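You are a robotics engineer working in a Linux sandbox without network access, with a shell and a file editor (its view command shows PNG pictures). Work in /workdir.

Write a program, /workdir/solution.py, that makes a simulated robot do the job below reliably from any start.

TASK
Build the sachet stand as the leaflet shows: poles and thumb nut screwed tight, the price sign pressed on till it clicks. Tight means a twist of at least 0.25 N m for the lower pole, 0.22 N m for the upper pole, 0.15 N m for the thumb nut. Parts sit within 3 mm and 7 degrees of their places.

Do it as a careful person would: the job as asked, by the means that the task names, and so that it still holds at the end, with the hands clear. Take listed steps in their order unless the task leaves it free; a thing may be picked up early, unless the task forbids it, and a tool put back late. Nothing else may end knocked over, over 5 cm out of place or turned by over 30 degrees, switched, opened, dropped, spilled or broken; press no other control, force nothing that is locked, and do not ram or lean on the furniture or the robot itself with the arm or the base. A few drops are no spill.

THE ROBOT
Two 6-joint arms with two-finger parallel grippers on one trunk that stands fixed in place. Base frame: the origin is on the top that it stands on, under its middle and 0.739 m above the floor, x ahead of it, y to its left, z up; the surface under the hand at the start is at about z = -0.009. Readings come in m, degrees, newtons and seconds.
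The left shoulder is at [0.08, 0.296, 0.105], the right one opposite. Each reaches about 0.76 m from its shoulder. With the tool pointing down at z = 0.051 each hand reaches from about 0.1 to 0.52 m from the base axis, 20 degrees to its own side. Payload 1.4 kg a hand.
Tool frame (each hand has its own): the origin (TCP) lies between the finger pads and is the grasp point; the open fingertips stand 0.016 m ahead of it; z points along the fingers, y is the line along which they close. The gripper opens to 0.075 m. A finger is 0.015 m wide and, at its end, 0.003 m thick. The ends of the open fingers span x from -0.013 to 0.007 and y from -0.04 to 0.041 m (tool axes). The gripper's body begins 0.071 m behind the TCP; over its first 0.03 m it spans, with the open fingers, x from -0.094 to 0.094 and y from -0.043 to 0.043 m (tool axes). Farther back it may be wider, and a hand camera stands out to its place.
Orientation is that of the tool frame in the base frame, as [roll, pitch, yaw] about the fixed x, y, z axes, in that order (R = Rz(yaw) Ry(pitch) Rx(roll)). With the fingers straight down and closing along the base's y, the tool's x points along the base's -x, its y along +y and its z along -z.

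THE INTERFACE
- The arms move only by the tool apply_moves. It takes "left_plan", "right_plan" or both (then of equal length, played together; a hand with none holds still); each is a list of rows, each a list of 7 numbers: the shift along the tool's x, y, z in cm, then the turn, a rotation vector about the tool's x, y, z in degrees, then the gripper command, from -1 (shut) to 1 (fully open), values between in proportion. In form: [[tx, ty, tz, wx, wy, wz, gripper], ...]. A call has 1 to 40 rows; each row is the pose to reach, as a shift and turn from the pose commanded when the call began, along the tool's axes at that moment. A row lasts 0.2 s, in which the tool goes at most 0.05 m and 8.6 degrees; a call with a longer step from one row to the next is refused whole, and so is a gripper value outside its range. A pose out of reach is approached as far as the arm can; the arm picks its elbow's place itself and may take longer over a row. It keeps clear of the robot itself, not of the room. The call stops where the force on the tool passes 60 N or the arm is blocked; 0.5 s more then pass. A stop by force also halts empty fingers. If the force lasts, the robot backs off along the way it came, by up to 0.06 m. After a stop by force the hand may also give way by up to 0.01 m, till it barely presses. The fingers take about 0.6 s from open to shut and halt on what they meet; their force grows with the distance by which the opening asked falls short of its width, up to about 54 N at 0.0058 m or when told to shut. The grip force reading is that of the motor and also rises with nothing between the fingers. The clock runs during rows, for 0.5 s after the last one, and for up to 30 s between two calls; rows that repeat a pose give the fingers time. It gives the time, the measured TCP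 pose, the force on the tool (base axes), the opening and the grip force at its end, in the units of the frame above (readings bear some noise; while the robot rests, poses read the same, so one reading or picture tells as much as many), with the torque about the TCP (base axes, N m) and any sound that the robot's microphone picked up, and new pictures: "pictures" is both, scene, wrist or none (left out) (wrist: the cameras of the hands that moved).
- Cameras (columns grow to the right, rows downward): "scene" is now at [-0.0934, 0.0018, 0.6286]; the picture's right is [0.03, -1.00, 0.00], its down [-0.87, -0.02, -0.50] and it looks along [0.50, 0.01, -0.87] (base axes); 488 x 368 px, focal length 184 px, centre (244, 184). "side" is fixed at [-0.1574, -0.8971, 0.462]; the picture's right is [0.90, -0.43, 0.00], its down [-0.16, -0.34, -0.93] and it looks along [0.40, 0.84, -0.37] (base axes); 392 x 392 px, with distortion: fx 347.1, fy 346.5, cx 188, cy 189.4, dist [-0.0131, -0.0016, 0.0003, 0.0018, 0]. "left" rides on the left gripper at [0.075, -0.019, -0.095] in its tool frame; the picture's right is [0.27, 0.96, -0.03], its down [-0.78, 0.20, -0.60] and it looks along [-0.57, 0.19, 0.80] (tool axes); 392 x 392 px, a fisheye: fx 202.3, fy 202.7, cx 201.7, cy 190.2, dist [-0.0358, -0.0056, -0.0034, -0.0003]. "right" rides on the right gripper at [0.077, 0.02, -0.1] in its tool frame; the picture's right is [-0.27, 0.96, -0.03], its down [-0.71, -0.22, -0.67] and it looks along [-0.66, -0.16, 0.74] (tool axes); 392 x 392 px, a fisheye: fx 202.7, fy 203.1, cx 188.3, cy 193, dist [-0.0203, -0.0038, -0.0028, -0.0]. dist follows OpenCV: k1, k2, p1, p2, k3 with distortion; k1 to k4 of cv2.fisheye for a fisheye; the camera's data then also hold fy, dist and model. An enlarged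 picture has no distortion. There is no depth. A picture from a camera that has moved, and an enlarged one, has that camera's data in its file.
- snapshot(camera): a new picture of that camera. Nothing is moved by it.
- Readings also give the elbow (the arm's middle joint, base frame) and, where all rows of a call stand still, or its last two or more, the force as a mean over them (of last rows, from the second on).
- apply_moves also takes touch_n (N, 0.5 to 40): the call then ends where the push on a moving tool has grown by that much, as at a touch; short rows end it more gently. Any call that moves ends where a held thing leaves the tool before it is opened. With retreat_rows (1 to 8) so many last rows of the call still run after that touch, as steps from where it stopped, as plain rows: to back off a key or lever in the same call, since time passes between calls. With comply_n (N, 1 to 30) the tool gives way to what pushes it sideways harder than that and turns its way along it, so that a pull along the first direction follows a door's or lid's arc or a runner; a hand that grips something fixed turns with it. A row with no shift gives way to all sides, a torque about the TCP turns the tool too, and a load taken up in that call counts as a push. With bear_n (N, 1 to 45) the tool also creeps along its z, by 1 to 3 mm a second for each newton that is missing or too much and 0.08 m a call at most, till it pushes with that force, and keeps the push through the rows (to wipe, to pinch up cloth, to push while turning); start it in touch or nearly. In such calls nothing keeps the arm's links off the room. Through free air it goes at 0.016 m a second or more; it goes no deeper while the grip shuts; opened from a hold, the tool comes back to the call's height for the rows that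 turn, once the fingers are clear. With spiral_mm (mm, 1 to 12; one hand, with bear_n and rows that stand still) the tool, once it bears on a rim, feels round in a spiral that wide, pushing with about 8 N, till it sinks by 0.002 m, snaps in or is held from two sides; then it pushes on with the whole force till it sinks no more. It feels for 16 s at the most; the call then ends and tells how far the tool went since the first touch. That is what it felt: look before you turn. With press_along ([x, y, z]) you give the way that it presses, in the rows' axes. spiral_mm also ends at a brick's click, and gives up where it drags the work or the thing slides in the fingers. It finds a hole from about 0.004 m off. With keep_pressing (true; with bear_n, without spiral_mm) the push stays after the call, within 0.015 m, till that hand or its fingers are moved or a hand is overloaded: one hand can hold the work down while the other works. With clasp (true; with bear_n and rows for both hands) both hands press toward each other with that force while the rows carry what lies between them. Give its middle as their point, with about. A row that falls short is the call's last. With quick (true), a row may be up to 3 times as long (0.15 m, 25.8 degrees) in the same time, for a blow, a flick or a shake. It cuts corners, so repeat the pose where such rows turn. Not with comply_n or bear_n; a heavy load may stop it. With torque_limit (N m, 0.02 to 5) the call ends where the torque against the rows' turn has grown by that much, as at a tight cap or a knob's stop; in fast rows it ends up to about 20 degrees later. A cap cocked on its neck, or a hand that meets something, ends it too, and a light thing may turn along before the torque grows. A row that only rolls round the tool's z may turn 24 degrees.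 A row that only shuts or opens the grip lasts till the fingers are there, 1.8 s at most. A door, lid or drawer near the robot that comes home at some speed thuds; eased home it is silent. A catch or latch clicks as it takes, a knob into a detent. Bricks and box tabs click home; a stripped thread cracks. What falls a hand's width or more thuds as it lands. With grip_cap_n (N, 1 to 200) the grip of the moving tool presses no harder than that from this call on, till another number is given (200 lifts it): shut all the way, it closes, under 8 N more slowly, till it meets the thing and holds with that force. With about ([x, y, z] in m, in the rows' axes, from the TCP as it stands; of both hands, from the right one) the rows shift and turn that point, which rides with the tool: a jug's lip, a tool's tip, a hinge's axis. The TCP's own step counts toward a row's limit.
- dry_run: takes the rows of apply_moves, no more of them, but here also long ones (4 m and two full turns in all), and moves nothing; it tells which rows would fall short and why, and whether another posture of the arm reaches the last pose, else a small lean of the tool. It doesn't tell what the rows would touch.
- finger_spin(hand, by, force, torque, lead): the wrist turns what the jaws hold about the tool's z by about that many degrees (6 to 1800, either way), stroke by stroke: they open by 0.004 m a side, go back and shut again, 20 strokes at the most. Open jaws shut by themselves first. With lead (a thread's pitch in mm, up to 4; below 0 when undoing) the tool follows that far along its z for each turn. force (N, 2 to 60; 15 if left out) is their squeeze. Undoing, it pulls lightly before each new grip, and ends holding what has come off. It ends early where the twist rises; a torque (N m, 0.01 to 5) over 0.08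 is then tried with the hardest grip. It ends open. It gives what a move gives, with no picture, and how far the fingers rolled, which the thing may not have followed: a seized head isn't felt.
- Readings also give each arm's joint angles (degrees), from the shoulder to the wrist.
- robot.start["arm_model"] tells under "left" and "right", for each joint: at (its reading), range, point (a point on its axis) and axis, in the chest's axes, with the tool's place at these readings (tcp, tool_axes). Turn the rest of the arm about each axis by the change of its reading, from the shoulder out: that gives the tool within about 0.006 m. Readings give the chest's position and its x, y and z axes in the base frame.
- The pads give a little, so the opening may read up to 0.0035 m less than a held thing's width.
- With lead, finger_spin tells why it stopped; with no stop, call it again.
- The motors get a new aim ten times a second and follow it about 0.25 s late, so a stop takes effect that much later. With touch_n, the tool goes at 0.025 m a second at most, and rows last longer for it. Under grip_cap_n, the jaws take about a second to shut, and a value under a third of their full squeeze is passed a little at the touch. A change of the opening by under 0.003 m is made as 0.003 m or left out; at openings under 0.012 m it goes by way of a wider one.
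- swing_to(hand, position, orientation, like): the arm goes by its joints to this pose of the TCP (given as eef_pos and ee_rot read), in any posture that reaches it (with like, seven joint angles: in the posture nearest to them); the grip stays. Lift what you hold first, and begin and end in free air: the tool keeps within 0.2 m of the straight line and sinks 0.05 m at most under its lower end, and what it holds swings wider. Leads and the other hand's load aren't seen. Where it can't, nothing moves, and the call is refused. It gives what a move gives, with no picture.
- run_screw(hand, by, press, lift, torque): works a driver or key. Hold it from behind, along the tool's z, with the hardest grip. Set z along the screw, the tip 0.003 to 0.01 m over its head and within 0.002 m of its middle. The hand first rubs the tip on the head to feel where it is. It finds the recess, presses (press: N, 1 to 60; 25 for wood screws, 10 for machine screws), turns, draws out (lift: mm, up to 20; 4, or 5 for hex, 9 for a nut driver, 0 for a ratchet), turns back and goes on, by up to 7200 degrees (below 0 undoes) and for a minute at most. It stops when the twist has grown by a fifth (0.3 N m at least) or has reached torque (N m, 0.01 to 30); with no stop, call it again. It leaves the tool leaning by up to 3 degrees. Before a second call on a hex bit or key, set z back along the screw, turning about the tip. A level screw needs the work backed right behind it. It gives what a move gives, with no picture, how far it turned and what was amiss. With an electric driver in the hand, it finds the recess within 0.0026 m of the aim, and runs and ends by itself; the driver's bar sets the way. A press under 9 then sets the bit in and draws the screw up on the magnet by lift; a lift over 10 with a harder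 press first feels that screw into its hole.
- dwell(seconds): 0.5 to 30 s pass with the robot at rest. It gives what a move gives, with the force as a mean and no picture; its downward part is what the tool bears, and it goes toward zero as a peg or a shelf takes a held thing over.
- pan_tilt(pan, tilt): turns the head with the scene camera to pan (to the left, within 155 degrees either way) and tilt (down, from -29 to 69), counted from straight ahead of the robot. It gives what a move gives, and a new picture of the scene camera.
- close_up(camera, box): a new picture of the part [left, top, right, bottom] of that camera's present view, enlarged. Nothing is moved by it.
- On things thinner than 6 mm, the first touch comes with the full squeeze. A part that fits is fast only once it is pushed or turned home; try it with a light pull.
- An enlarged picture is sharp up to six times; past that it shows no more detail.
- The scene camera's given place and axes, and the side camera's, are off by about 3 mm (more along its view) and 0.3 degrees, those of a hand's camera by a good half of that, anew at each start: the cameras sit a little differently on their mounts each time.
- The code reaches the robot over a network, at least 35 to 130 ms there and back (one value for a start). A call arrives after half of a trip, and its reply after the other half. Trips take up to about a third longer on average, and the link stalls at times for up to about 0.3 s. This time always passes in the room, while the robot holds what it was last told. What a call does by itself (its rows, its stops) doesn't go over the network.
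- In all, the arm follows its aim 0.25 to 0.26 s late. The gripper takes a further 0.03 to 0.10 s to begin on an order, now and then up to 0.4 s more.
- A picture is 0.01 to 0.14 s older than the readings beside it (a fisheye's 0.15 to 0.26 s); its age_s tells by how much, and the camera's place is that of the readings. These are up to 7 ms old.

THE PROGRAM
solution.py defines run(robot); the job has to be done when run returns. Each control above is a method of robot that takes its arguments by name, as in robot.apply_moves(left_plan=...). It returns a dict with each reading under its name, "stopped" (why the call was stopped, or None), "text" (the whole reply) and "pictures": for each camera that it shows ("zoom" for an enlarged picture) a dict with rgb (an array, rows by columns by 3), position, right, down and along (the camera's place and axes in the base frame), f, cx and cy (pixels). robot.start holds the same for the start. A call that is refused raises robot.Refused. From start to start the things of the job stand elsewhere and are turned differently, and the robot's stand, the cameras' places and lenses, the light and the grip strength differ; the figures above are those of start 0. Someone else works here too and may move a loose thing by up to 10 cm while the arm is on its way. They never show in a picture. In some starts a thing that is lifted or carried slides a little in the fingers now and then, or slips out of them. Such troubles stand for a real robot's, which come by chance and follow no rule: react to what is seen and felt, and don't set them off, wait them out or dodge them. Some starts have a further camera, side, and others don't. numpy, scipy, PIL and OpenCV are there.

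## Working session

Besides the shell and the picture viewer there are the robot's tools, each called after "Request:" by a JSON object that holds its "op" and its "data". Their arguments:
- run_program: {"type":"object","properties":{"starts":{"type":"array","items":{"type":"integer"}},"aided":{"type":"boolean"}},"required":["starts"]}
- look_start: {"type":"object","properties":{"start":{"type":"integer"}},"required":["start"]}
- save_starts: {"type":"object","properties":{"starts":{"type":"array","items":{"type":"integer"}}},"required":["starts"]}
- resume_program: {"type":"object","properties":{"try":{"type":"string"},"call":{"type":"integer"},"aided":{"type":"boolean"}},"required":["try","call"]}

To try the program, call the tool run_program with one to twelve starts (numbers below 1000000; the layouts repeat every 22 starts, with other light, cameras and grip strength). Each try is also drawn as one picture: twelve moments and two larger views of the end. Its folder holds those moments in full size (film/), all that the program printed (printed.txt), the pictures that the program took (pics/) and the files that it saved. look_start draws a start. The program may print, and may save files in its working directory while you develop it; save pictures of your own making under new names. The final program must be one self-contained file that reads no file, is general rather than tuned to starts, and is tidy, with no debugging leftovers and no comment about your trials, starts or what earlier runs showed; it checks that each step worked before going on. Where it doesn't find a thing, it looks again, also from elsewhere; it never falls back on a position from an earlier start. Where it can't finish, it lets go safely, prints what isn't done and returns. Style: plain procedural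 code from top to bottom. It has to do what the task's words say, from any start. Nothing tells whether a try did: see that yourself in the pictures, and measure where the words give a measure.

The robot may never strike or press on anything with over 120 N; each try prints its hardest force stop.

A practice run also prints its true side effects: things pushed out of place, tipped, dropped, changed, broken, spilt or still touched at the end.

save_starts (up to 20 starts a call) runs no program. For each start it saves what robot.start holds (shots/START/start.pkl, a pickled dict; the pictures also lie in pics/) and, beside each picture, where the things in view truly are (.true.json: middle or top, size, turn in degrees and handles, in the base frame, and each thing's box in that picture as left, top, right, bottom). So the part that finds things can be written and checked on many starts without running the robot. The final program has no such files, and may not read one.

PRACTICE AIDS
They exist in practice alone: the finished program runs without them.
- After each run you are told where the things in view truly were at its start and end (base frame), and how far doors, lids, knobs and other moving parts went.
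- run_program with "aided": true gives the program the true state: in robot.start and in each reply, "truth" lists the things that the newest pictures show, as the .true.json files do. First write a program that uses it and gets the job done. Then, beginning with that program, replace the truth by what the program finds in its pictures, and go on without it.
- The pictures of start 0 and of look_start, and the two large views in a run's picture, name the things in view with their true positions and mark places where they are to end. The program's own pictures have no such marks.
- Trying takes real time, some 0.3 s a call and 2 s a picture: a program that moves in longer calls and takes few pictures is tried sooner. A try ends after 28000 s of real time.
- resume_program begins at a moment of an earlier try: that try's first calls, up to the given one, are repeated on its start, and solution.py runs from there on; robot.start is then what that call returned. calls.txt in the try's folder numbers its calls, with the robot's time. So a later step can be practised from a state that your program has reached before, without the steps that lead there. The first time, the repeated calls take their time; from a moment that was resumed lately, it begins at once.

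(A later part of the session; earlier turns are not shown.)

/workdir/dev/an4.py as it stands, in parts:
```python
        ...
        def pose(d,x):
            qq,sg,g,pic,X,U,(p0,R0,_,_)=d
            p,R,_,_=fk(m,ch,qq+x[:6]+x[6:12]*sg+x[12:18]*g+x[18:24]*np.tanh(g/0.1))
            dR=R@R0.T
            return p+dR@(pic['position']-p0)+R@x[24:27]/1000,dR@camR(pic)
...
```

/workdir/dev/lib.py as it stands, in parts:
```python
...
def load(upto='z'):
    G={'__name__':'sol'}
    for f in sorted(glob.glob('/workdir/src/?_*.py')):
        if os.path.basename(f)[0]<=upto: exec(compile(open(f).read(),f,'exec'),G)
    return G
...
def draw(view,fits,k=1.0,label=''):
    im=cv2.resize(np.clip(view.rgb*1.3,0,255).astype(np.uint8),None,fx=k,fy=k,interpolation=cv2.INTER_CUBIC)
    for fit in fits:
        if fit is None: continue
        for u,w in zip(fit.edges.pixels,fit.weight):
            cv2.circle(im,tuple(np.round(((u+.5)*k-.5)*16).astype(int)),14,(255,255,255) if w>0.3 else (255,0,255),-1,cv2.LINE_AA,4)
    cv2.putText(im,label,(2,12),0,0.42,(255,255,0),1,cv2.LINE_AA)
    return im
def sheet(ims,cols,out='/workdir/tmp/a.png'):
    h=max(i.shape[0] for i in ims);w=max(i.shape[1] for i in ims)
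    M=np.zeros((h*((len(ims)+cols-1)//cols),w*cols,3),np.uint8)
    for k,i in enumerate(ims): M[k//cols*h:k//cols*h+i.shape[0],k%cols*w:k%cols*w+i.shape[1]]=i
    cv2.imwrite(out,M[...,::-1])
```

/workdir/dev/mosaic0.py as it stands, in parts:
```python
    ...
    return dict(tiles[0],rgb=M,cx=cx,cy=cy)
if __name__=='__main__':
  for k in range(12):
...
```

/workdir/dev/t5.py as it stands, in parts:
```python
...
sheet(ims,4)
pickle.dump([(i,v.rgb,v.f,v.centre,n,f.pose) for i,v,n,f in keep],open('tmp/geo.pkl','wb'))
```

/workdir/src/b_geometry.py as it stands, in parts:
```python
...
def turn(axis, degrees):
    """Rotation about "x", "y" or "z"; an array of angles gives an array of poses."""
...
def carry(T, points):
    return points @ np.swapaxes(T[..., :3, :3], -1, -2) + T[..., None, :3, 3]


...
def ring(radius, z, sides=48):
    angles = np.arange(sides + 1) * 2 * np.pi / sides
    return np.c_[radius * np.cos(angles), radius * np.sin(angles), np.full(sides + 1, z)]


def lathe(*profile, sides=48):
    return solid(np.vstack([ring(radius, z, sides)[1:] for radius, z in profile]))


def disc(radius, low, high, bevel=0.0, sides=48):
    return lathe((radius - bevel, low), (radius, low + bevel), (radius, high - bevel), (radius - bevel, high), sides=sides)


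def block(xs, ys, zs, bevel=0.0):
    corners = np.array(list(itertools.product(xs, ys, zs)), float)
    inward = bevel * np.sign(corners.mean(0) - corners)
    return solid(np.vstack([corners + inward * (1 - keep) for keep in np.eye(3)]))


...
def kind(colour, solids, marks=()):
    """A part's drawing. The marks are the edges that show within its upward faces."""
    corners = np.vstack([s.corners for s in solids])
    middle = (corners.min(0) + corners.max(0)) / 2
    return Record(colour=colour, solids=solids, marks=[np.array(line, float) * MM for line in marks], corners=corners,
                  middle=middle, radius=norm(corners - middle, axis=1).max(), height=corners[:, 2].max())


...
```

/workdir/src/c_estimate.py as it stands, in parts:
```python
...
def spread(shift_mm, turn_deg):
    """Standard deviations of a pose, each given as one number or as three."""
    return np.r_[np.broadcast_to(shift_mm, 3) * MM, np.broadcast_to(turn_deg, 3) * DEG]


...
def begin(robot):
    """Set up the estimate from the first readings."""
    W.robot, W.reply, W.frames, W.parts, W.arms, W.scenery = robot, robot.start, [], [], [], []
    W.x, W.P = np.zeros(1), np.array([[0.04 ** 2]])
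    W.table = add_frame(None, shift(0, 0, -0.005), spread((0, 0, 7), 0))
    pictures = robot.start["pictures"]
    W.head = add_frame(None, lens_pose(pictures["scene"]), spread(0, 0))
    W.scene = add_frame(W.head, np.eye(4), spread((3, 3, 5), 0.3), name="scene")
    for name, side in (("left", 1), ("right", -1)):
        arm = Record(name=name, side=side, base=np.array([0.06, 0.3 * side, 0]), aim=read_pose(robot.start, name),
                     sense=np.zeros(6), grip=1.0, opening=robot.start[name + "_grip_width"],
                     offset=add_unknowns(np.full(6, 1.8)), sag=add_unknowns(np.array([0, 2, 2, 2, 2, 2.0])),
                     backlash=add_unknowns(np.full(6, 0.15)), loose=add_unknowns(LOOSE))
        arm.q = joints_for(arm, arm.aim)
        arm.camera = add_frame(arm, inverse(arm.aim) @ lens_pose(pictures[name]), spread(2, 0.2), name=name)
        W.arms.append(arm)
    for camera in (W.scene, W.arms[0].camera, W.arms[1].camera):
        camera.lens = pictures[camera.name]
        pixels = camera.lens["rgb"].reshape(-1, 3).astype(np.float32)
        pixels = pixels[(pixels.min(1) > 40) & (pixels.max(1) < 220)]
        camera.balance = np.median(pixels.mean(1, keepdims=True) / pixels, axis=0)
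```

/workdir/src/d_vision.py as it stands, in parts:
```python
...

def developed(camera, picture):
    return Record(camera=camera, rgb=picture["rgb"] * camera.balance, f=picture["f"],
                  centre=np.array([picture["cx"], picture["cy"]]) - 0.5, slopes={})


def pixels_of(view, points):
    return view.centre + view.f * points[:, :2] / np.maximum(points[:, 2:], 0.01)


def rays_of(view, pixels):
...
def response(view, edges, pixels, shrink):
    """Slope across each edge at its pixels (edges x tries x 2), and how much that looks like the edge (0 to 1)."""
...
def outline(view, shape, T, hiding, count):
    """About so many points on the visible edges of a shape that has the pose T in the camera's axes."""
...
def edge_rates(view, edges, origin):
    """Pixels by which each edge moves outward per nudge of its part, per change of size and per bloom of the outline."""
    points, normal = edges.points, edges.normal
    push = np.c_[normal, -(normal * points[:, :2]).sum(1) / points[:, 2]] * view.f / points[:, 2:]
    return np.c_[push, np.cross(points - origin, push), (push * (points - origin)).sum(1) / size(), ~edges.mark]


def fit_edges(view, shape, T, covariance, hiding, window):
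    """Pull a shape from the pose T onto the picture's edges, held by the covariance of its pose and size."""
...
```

View /workdir/tmp/a.png

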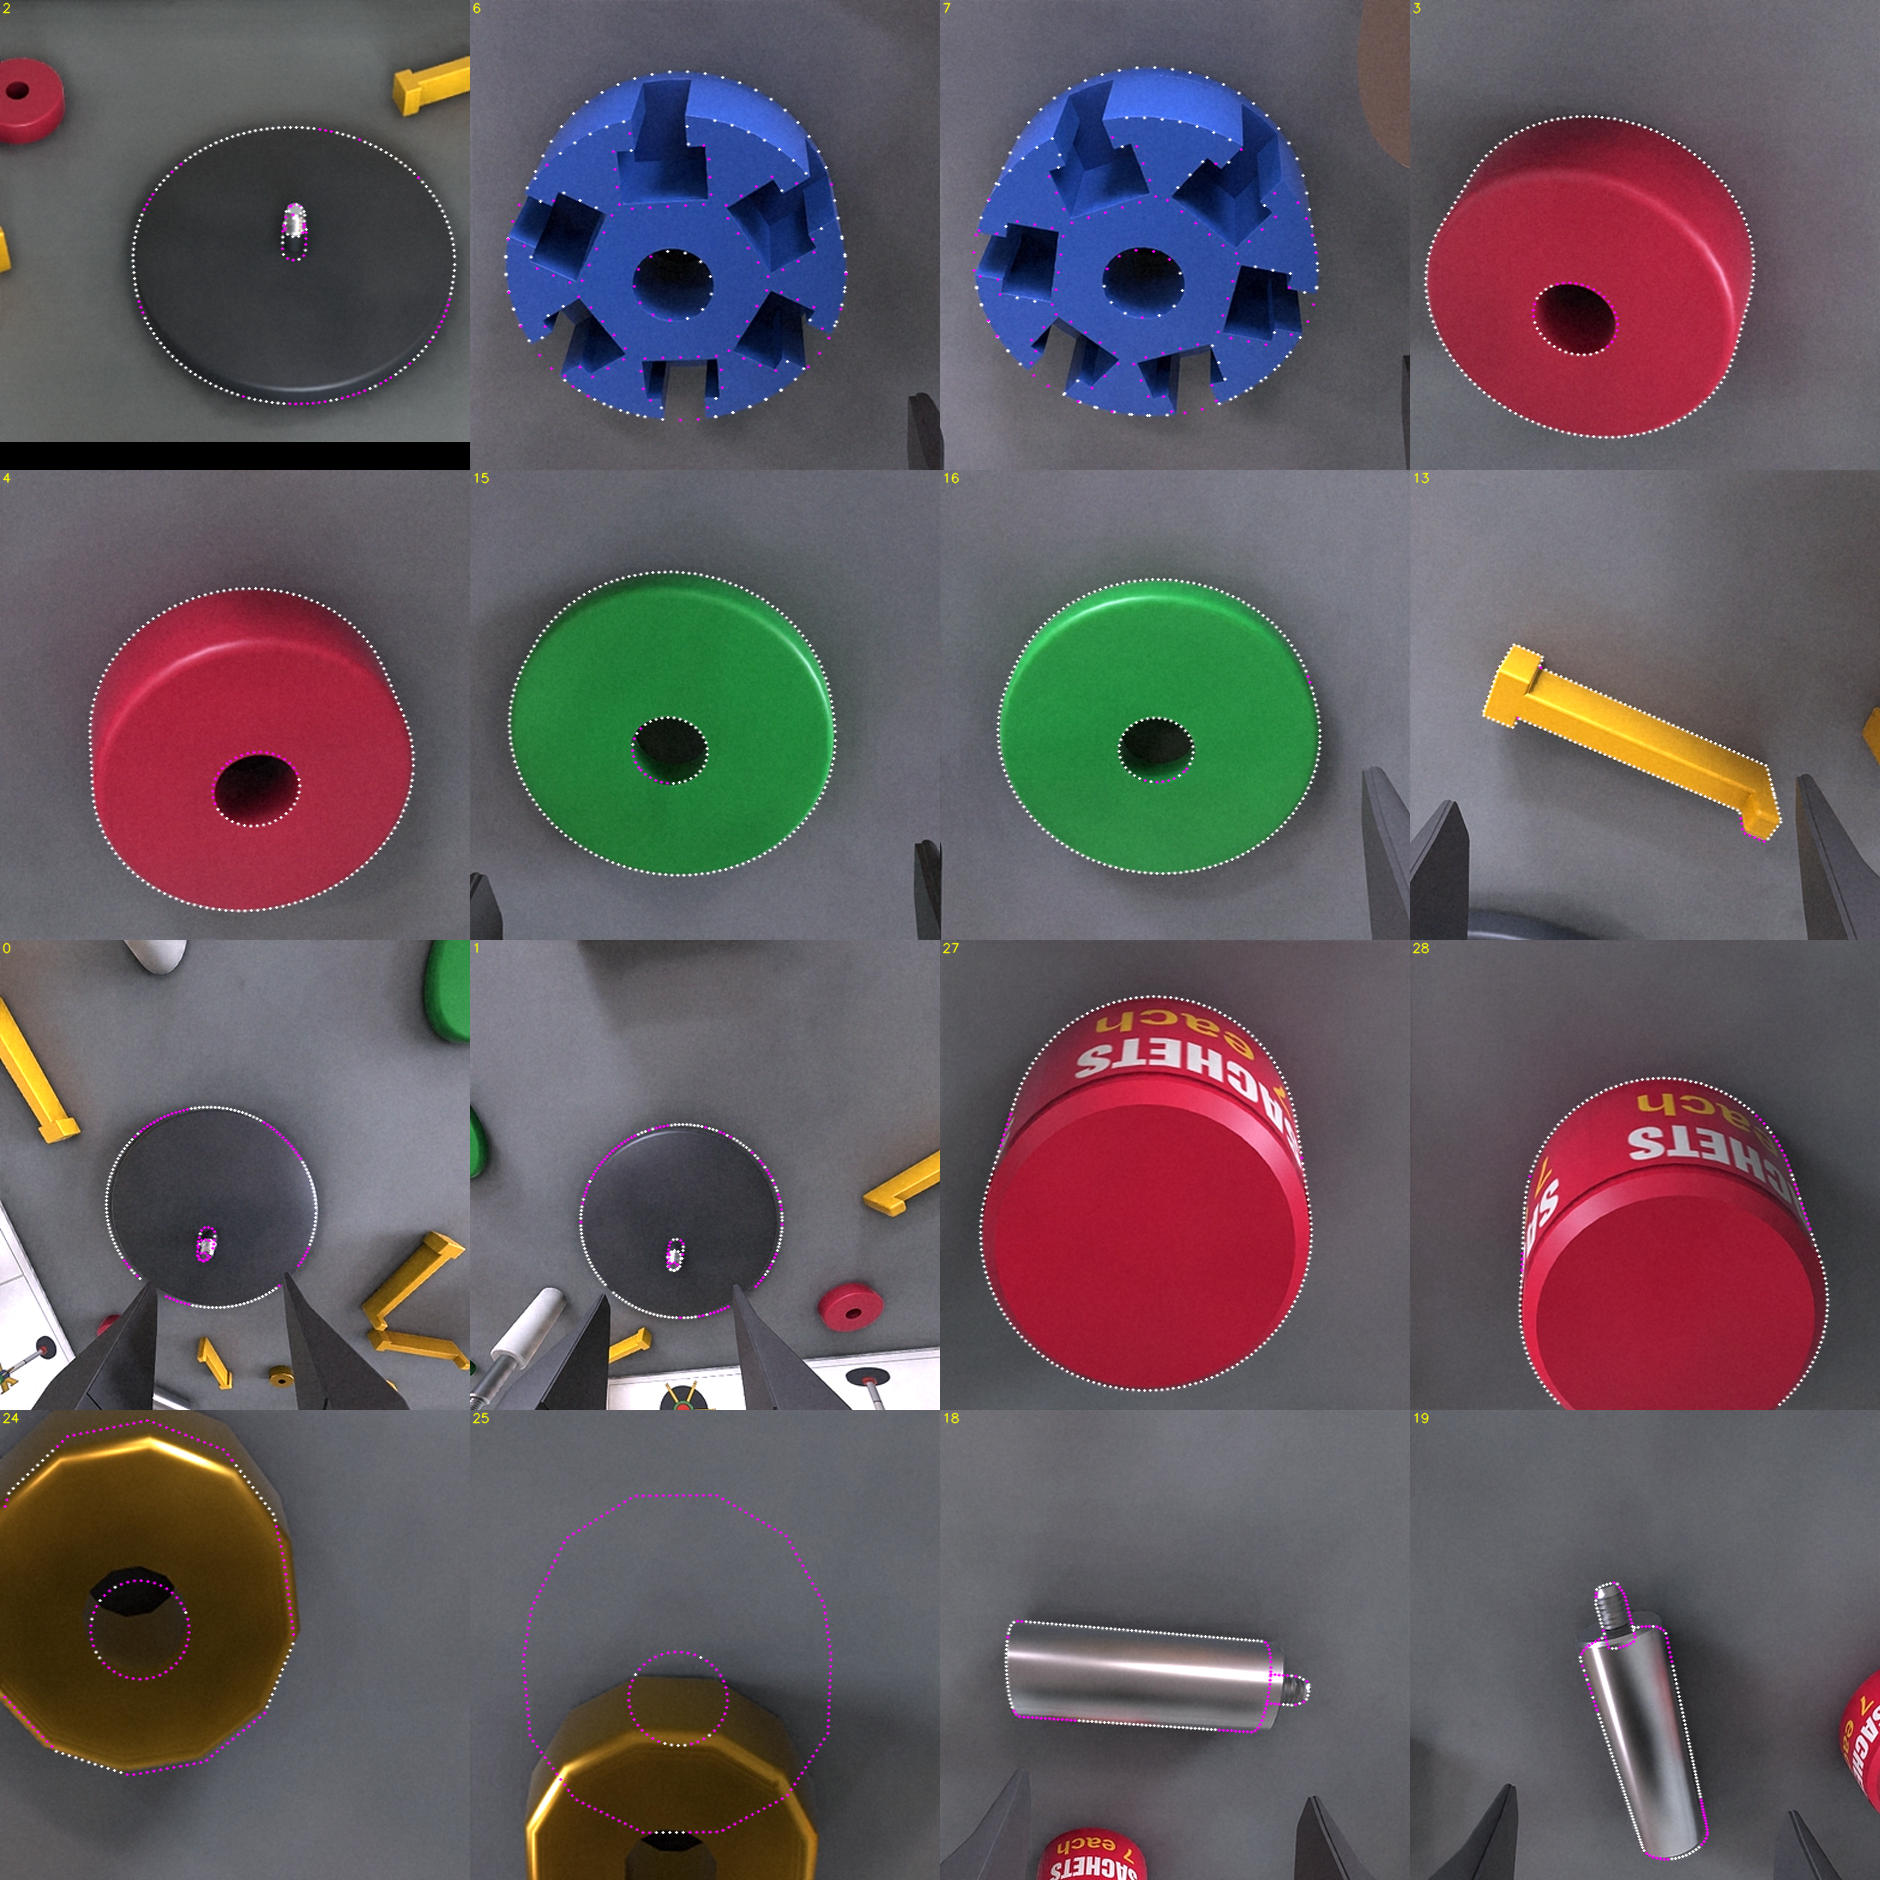

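```bash
cd /workdir && python - <<'E'
import re
s=open('src/c_estimate.py').read()
s=s[:s.index('        pixels = camera.lens["rgb"]')]
open('src/c_estimate.py','w').write(s)
s=open('src/d_vision.py').read()
s=s.replace('''def developed(camera, picture):
    return Record(camera=camera, rgb=picture["rgb"] * camera.balance, f=picture["f"],
                  centre=np.array([picture["cx"], picture["cy"]]) - 0.5, slopes={})
''','''def developed(camera, picture):
    """An enlarged picture with its colour cast taken out."""
    rgb = picture["rgb"].astype(np.float32)
    grey = rgb[::4, ::4].reshape(-1, 3)
    grey = grey[(grey.min(1) > np.maximum(40, 0.68 * grey.max(1))) & (grey.max(1) < 240)]
    if len(grey) > 100:
        rgb *= np.median(grey.mean(1, keepdims=True) / grey, axis=0)
    return Record(camera=camera, rgb=rgb, f=picture["f"], centre=np.array([picture["cx"], picture["cy"]]) - 0.5, slopes={})
''')
open('src/d_vision.py','w').write(s)
E
python dev/t5.py >/dev/null
cat > dev/geo.py <<'E'
import sys; sys.path.insert(0,'dev')
from lib import *
globals().update(G:=load('d'))
from scipy.spatial import cKDTree
np.set_printoptions(precision=2,suppress=True,linewidth=170)
def fitdims(make,p0,data,prior=0.7,tilt=0.4):
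    """data: (view,pose,scale)"""
    p=np.array(p0,float); poses=[d[1] for d in data]
    for it in range(6):
        A=np.eye(len(p))/prior**2; b=A@(np.array(p0)-p); sup=[]; fits=[]
        k=make(*p); ks=[make(*(p+0.2*e)) for e in np.eye(len(p))]
        for j,(v,T0,sc) in enumerate(data):
            W.x=np.array([sc-1])
            T=T0.copy(); T[:3,3]=poses[j][:3,3]
            f=fit_edges(v,k,T,np.diag(np.r_[spread(2,tilt),0]**2),[],6 if it<3 else 3); poses[j]=f.pose; sup.append(f.support); fits.append(f)
            e=f.edges; R=edge_rates(v,e,f.pose[:3,3]); r=((f.found-e.pixels)*e.normal).sum(1)
            def d(kk):
                o=outline(v,kk,f.pose,[],3000); i=cKDTree(np.c_[o.pixels,o.normal*4]).query(np.c_[e.pixels,e.normal*4])[1]
                return ((o.pixels[i]-e.pixels)*e.normal).sum(1)
            d0=d(k); D=np.array([(d(kk)-d0)/0.2 for kk in ks]).T
            offs=np.arange(-10,10.1,.25); sl,li=response(v,e,e.pixels[:,None]+e.normal[:,None]*offs[None,:,None],1)
            wd=[5,4,3,2,1.5,1.5][it]
            pk=(sl>=np.roll(sl,1,1))&(sl>np.roll(sl,-1,1)); ww=li*pk*np.sqrt(sl/sl.max(1,keepdims=True).clip(1e-6))*np.exp(-.5*(offs/wd)**2); r=offs[ww.argmax(1)]; w=np.sqrt(ww.max(1))
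            M=np.c_[R[:,:6],R[:,7],D]*w[:,None]/1.2; N=M.T@M; N[:7,:7]+=np.diag(1/np.r_[spread(2,tilt),0.5]**2); g=M.T@(r*w/1.2)
            K=N[7:,:7]@inverse(N[:7,:7]); A+=N[7:,7:]-K@N[:7,7:]; b+=g[7:]-K@g[:7]
        p+=np.linalg.solve(A,b)
    print(p,'+-',np.sqrt(np.diag(inverse(A))),np.array(sup))
    return fits
if __name__=='__main__':
    D={i:(Record(rgb=rgb,f=f,centre=c,slopes={}),T,1.0655) for i,rgb,f,c,n,T in pickle.load(open('tmp/geo.pkl','rb'))}
    def hub(a,b,c,d,h):
        T=np.array([(28.6,-a),(b,-a),(b,-c),(d,-c),(d,c),(b,c),(b,a),(28.6,a)]); top=np.vstack([np.c_[T,np.full(8,22)],ring(29,22)[2:7]])
        return kind('blue',[disc(29,0,22)],[ring(h,22),*carry(turn('z',np.arange(6)*60),top)])
    ims=[]
    def go(make,p,ids,**k):
        for i,f in zip(ids,fitdims(make,p,[D[i] for i in ids],**k)): ims.append(draw(D[i][0],[f],1.2,str(i))[:470,:470])
    go(hub,[4.4,24,7.2,15,6.7],[6,7])
    go(lambda b,h:kind('red',[disc(21,0,14,b)],[ring(h,14)]),[.7,5.6],[3,4,5])
    go(lambda b,h:kind('green',[disc(29,0,8,b)],[ring(h,8)]),[.7,6.6],[15,16,17])
    go(lambda b,c,r:kind('red',[lathe((r-c,0),(r,c),(r,33-b),(r-b,33))]),[1.8,.8,22],[27,28,29])
    go(lambda a,w,h,t,hw,hh,top:kind('yellow',[block((-4,a),(-hw,hw),(0,hh),.4),block((0,70),(-w,w),(0,h),.4),block((t,70),(-w,w),(10,top),.4)]),[4,3.6,17,63,6.6,17,26.5],[13,11,14],prior=1.5)
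    go(lambda L,r,b:kind('steel',[disc(12.5,0,L,b),lathe((r,L),(r,81),(2.8,84))],[ring(12.5-b,L)]),[73,4,.7],[18,19,20],prior=1.5)
    go(lambda h,b,R:kind('dark',[disc(R,0,h,b,96),lathe((4,28),(4,39),(2.8,42))]),[12,1.2,70],[2,0,1],prior=2)
    sheet([ims[k] for k in (0,1,11,14,15,16)],3)
E
python dev/geo.py
```

```text
(no output)
```

View /workdir/tmp/a.png

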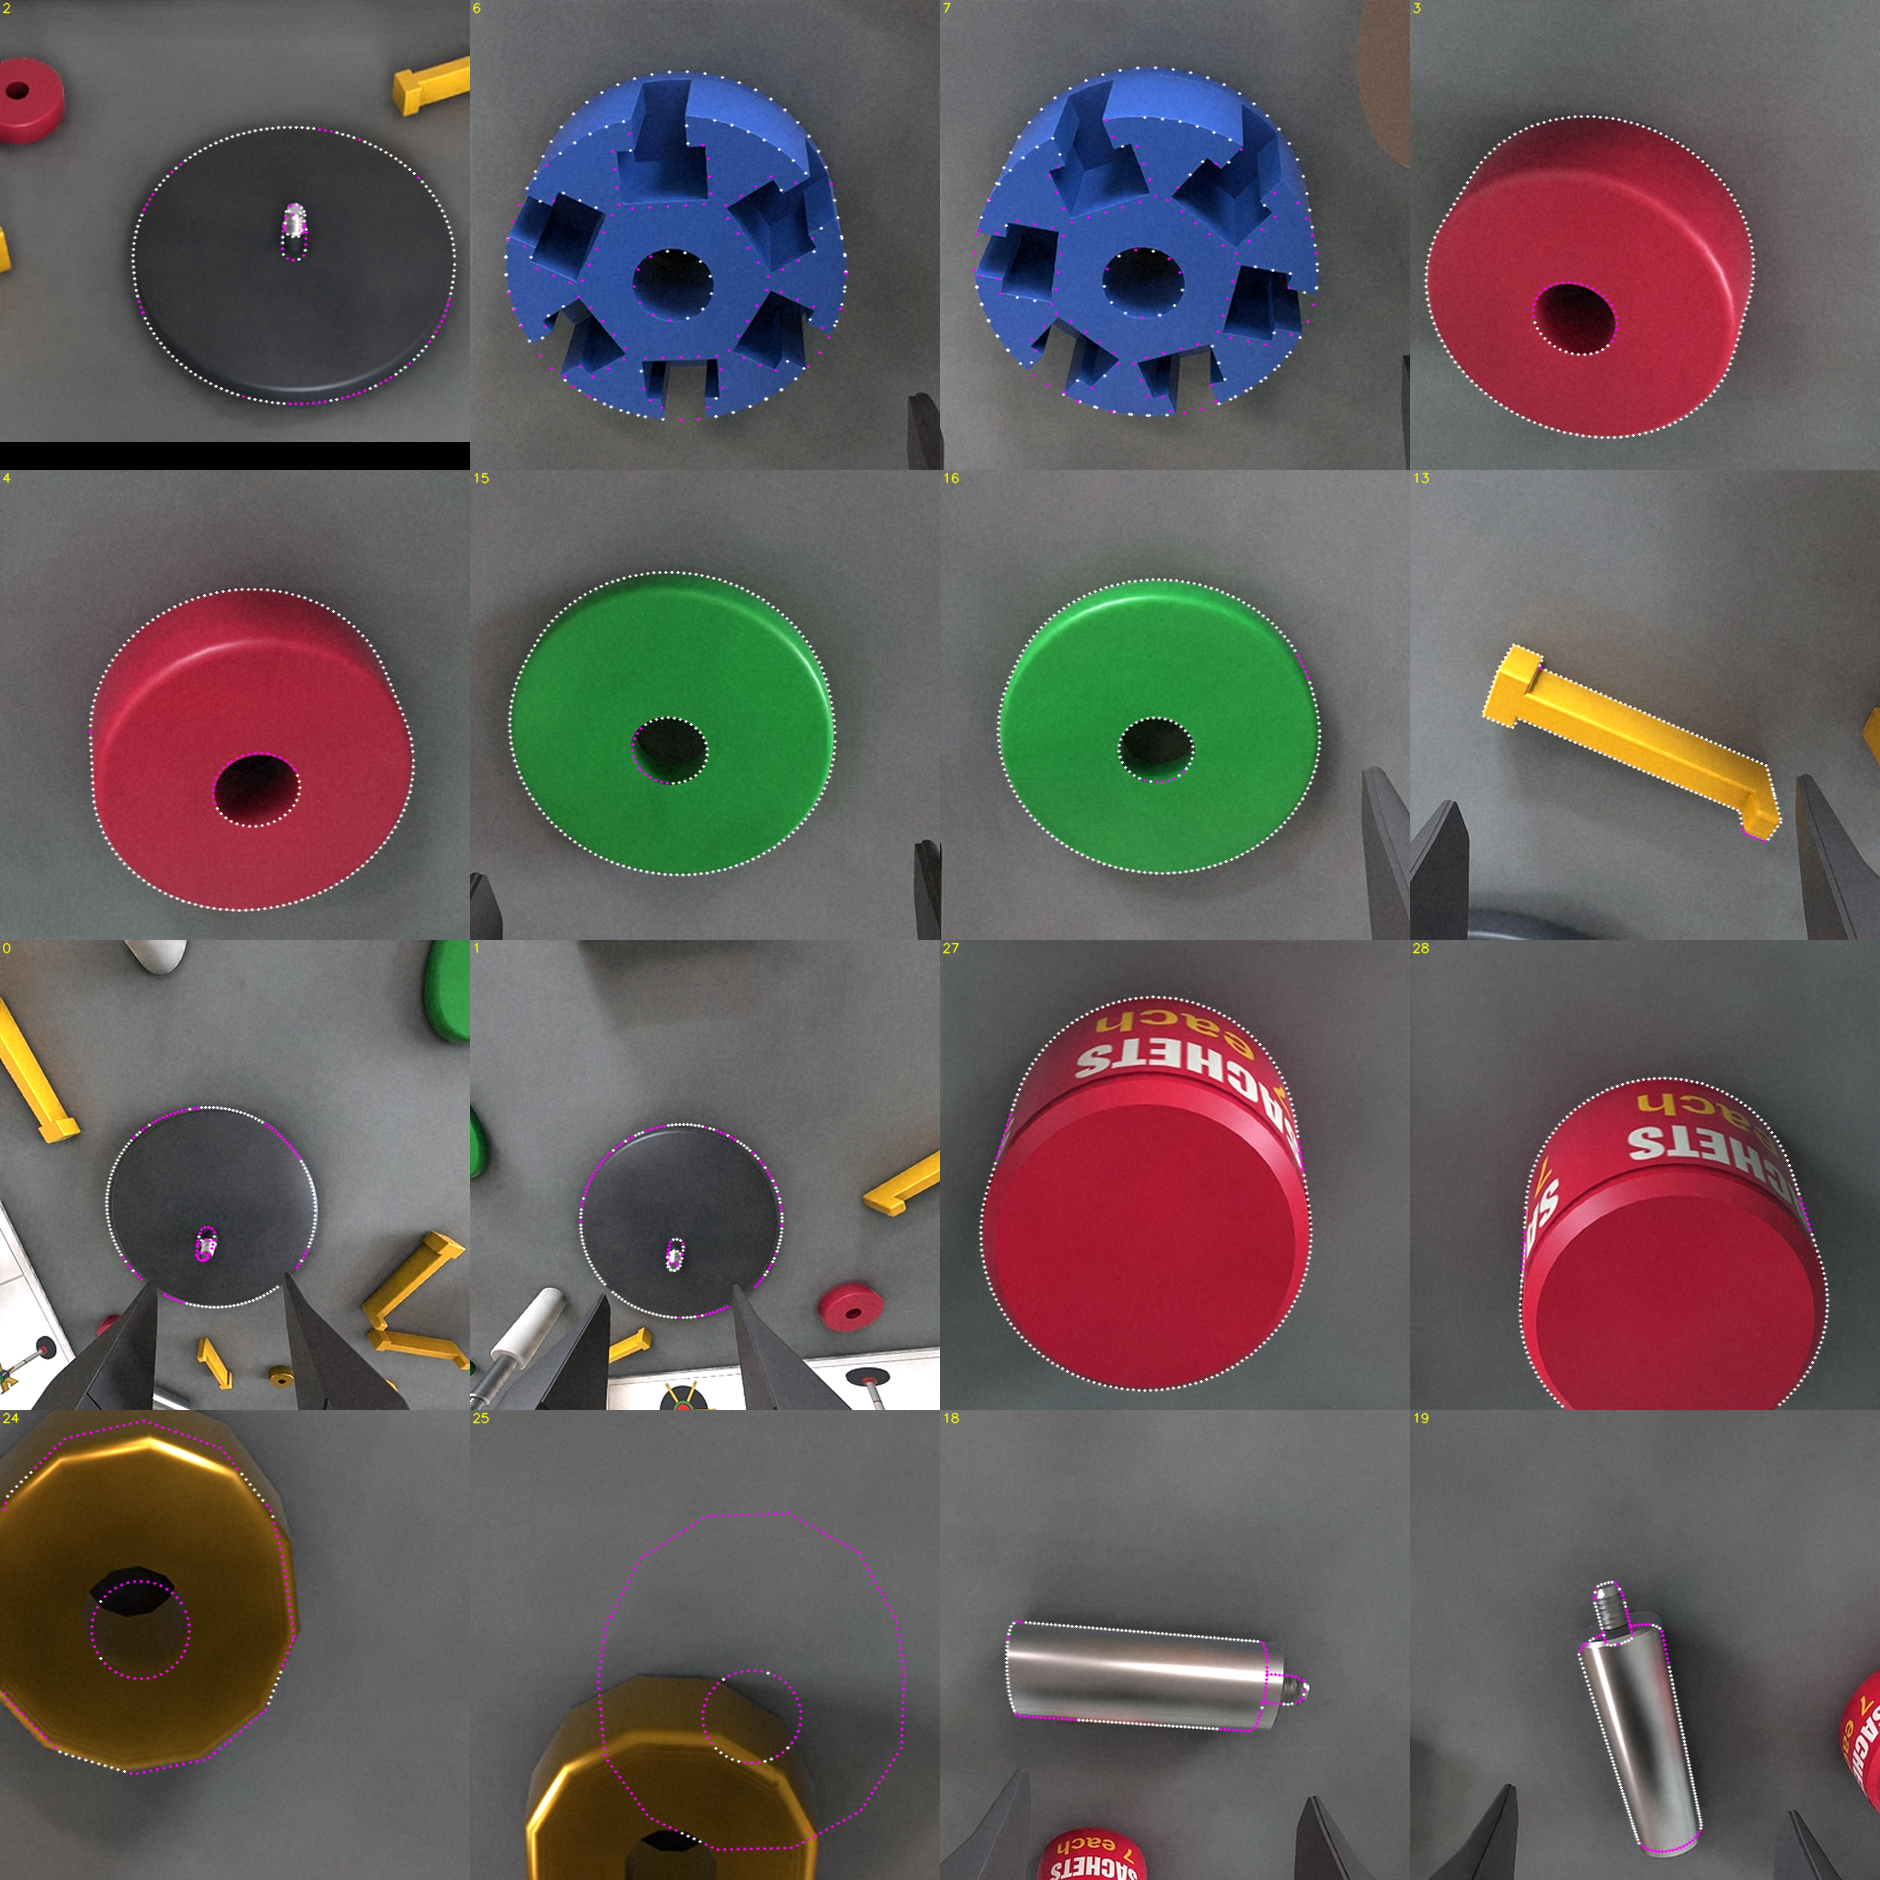

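```bash
cd /workdir && sed -i "s/G={'__name__':'sol'}/G={}/" dev/lib.py && python dev/geo.py
```

```text
[ 4.04 23.77  6.83 15.34  6.86] +- [0.05 0.06 0.04 0.05 0.05] [0.63 0.67]
[0.84 5.44] +- [0.07 0.03] [0.79 0.75 0.85]
[0.91 6.76] +- [0.13 0.04] [0.79 0.77 0.81]
[ 1.89  0.74 22.38] +- [0.46 0.5  0.14] [0.74 0.7  0.82]
[ 4.29  3.74 17.77 63.45  6.63 17.77 26.09] +- [0.22 0.11 0.42 0.26 0.12 0.44 0.43] [0.88 0.87 0.89]
[72.8   4.02 -0.03] +- [0.22 0.12 0.32] [0.68 0.47 0.73]
[11.21 -0.25 71.16] +- [1.06 1.03 0.44] [0.35 0.5  0.44]
```

```bash
cd /workdir && python - <<'E'
import pickle,json,glob
for k in range(12):
    s=pickle.load(open(f'runs/007_start{k}/log.pkl','rb'))
    T={}
    for tr in [s[0]['truth']]+[l[2].get('truth',[]) for l in s[4]]:
        for t in tr: T[(t['name'],tuple(t['centre']))]=t
    print(k,[(t['name'][:9],t['centre'][:2],t['yaw']) for t in T.values() if 'leaflet' in t['name'] or 'foot' in t['name'] or 'lower' in t['name']])
print(set(t['name'] for t in T.values()))
E
cat runs/007_start0/calls.txt | head -12; python - <<'E'
import pickle
s=pickle.load(open('/workdir/runs/007_start0/log.pkl','rb'))
print(s[4][0][2]['text'][:1500])
E
```

```text
0 [('stand foo', [0.367, -0.145], 101.0), ('lower pol', [0.209, -0.133], -123.0), ('sachet st', [0.618, -0.019], -102.0)]
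1 [('stand foo', [0.356, -0.074], -109.0), ('lower pol', [0.279, 0.189], -79.0), ('sachet st', [0.623, -0.027], -90.0)]
2 [('stand foo', [0.371, 0.047], -172.0), ('lower pol', [0.298, 0.254], 91.0), ('sachet st', [0.598, 0.02], -92.0)]
3 [('stand foo', [0.332, 0.036], -105.0), ('lower pol', [0.328, 0.356], -124.0), ('sachet st', [0.606, -0.015], -101.0)]
4 [('stand foo', [0.419, -0.12], -100.0), ('lower pol', [0.272, -0.259], 12.0), ('sachet st', [0.62, -0.104], -96.0)]
5 [('stand foo', [0.407, 0.215], -123.0), ('lower pol', [0.542, -0.029], 138.0), ('sachet st', [0.64, 0.256], -94.0)]
6 [('stand foo', [0.353, -0.087], 174.0), ('lower pol', [0.437, 0.177], 137.0), ('sachet st', [0.621, -0.061], -98.0)]
7 [('stand foo', [0.359, 0.176], 102.0), ('lower pol', [0.325, 0.306], -38.0), ('sachet st', [0.603, 0.233], -87.0)]
8 [('stand foo', [0.383, 0.069], -68.0), ('lower pol', [0.249, -0.142], -152.0), ('sachet st', [0.592, -0.04], -98.0)]
9 [('stand foo', [0.338, -0.039], 92.0), ('lower pol', [0.298, 0.24], -172.0), ('sachet st', [0.566, 0.065], -97.0)]
10 [('stand foo', [0.361, -0.006], -114.0), ('lower pol', [0.381, 0.348], 75.0), ('sachet st', [0.625, -0.011], -107.0)]
11 [('stand foo', [0.331, 0.045], -79.0), ('lower pol', [0.44, 0.081], 96.0), ('sachet st', [0.6, 0.055], -88.0)]
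{'price sign', 'lower pole', 'thumb nut', 'rosette', 'stand foot', 'collar', 'plug-in bulb', 'hub cover', 'slotted hub', 'hook arm', 'upper pole', 'sachet stand leaflet'}
1 1.9 s apply_moves
2 3.7 s apply_moves
3 4.5 s swing_to
4 6.1 s apply_moves
5 7.9 s apply_moves
6 8.7 s swing_to
7 9.8 s pan_tilt
8 9.9 s close_up
9 10.0 s close_up
10 10.1 s close_up
11 10.2 s close_up
12 10.3 s close_up
t: 13.8
left_eef_pos: [0.1989, -0.0368, 0.2355]
left_ee_rot: [-151.3, -10.9, -173.0]
left_contact_force: [0.3, -0.4, 1.0]
left_mean force: [0.1, 0.03, 0.86]
left_ft_torque: [0.01, -0.03, 0.01]
left_grip_width: 0.075
left_grip_force: 0.0
left_joint angles: [51.3, 6.9, 0.0, 80.1, 72.6, 66.8, 65.3]
left_elbow: [0.0918, 0.2599, 0.3669]
right_eef_pos: [0.3848, -0.2974, 0.3278]
right_ee_rot: [179.1, 40.0, 179.7]
right_contact_force: [-1.3, 0.0, -2.9]
right_mean force: [-0.99, 0.12, -2.13]
right_ft_torque: [0.05, -0.05, -0.02]
right_grip_width: 0.075
right_grip_force: 0.1
right_joint angles: [0.1, -0.2, 0.0, 61.2, 79.0, 89.4, 0.3]
right_elbow: [0.079, -0.3002, 0.369]
left joints allow a turn about the tool's z of: [190.0, -50.0]
chest position: [-0.0001, -0.0, 0.1051]
chest axes: [[1.0, 0.0, 0.0], [0.0, 1.0, 0.0], [0.0, 0.0, 1.0]]
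head pan, tilt: [5.0, 60.0]
```

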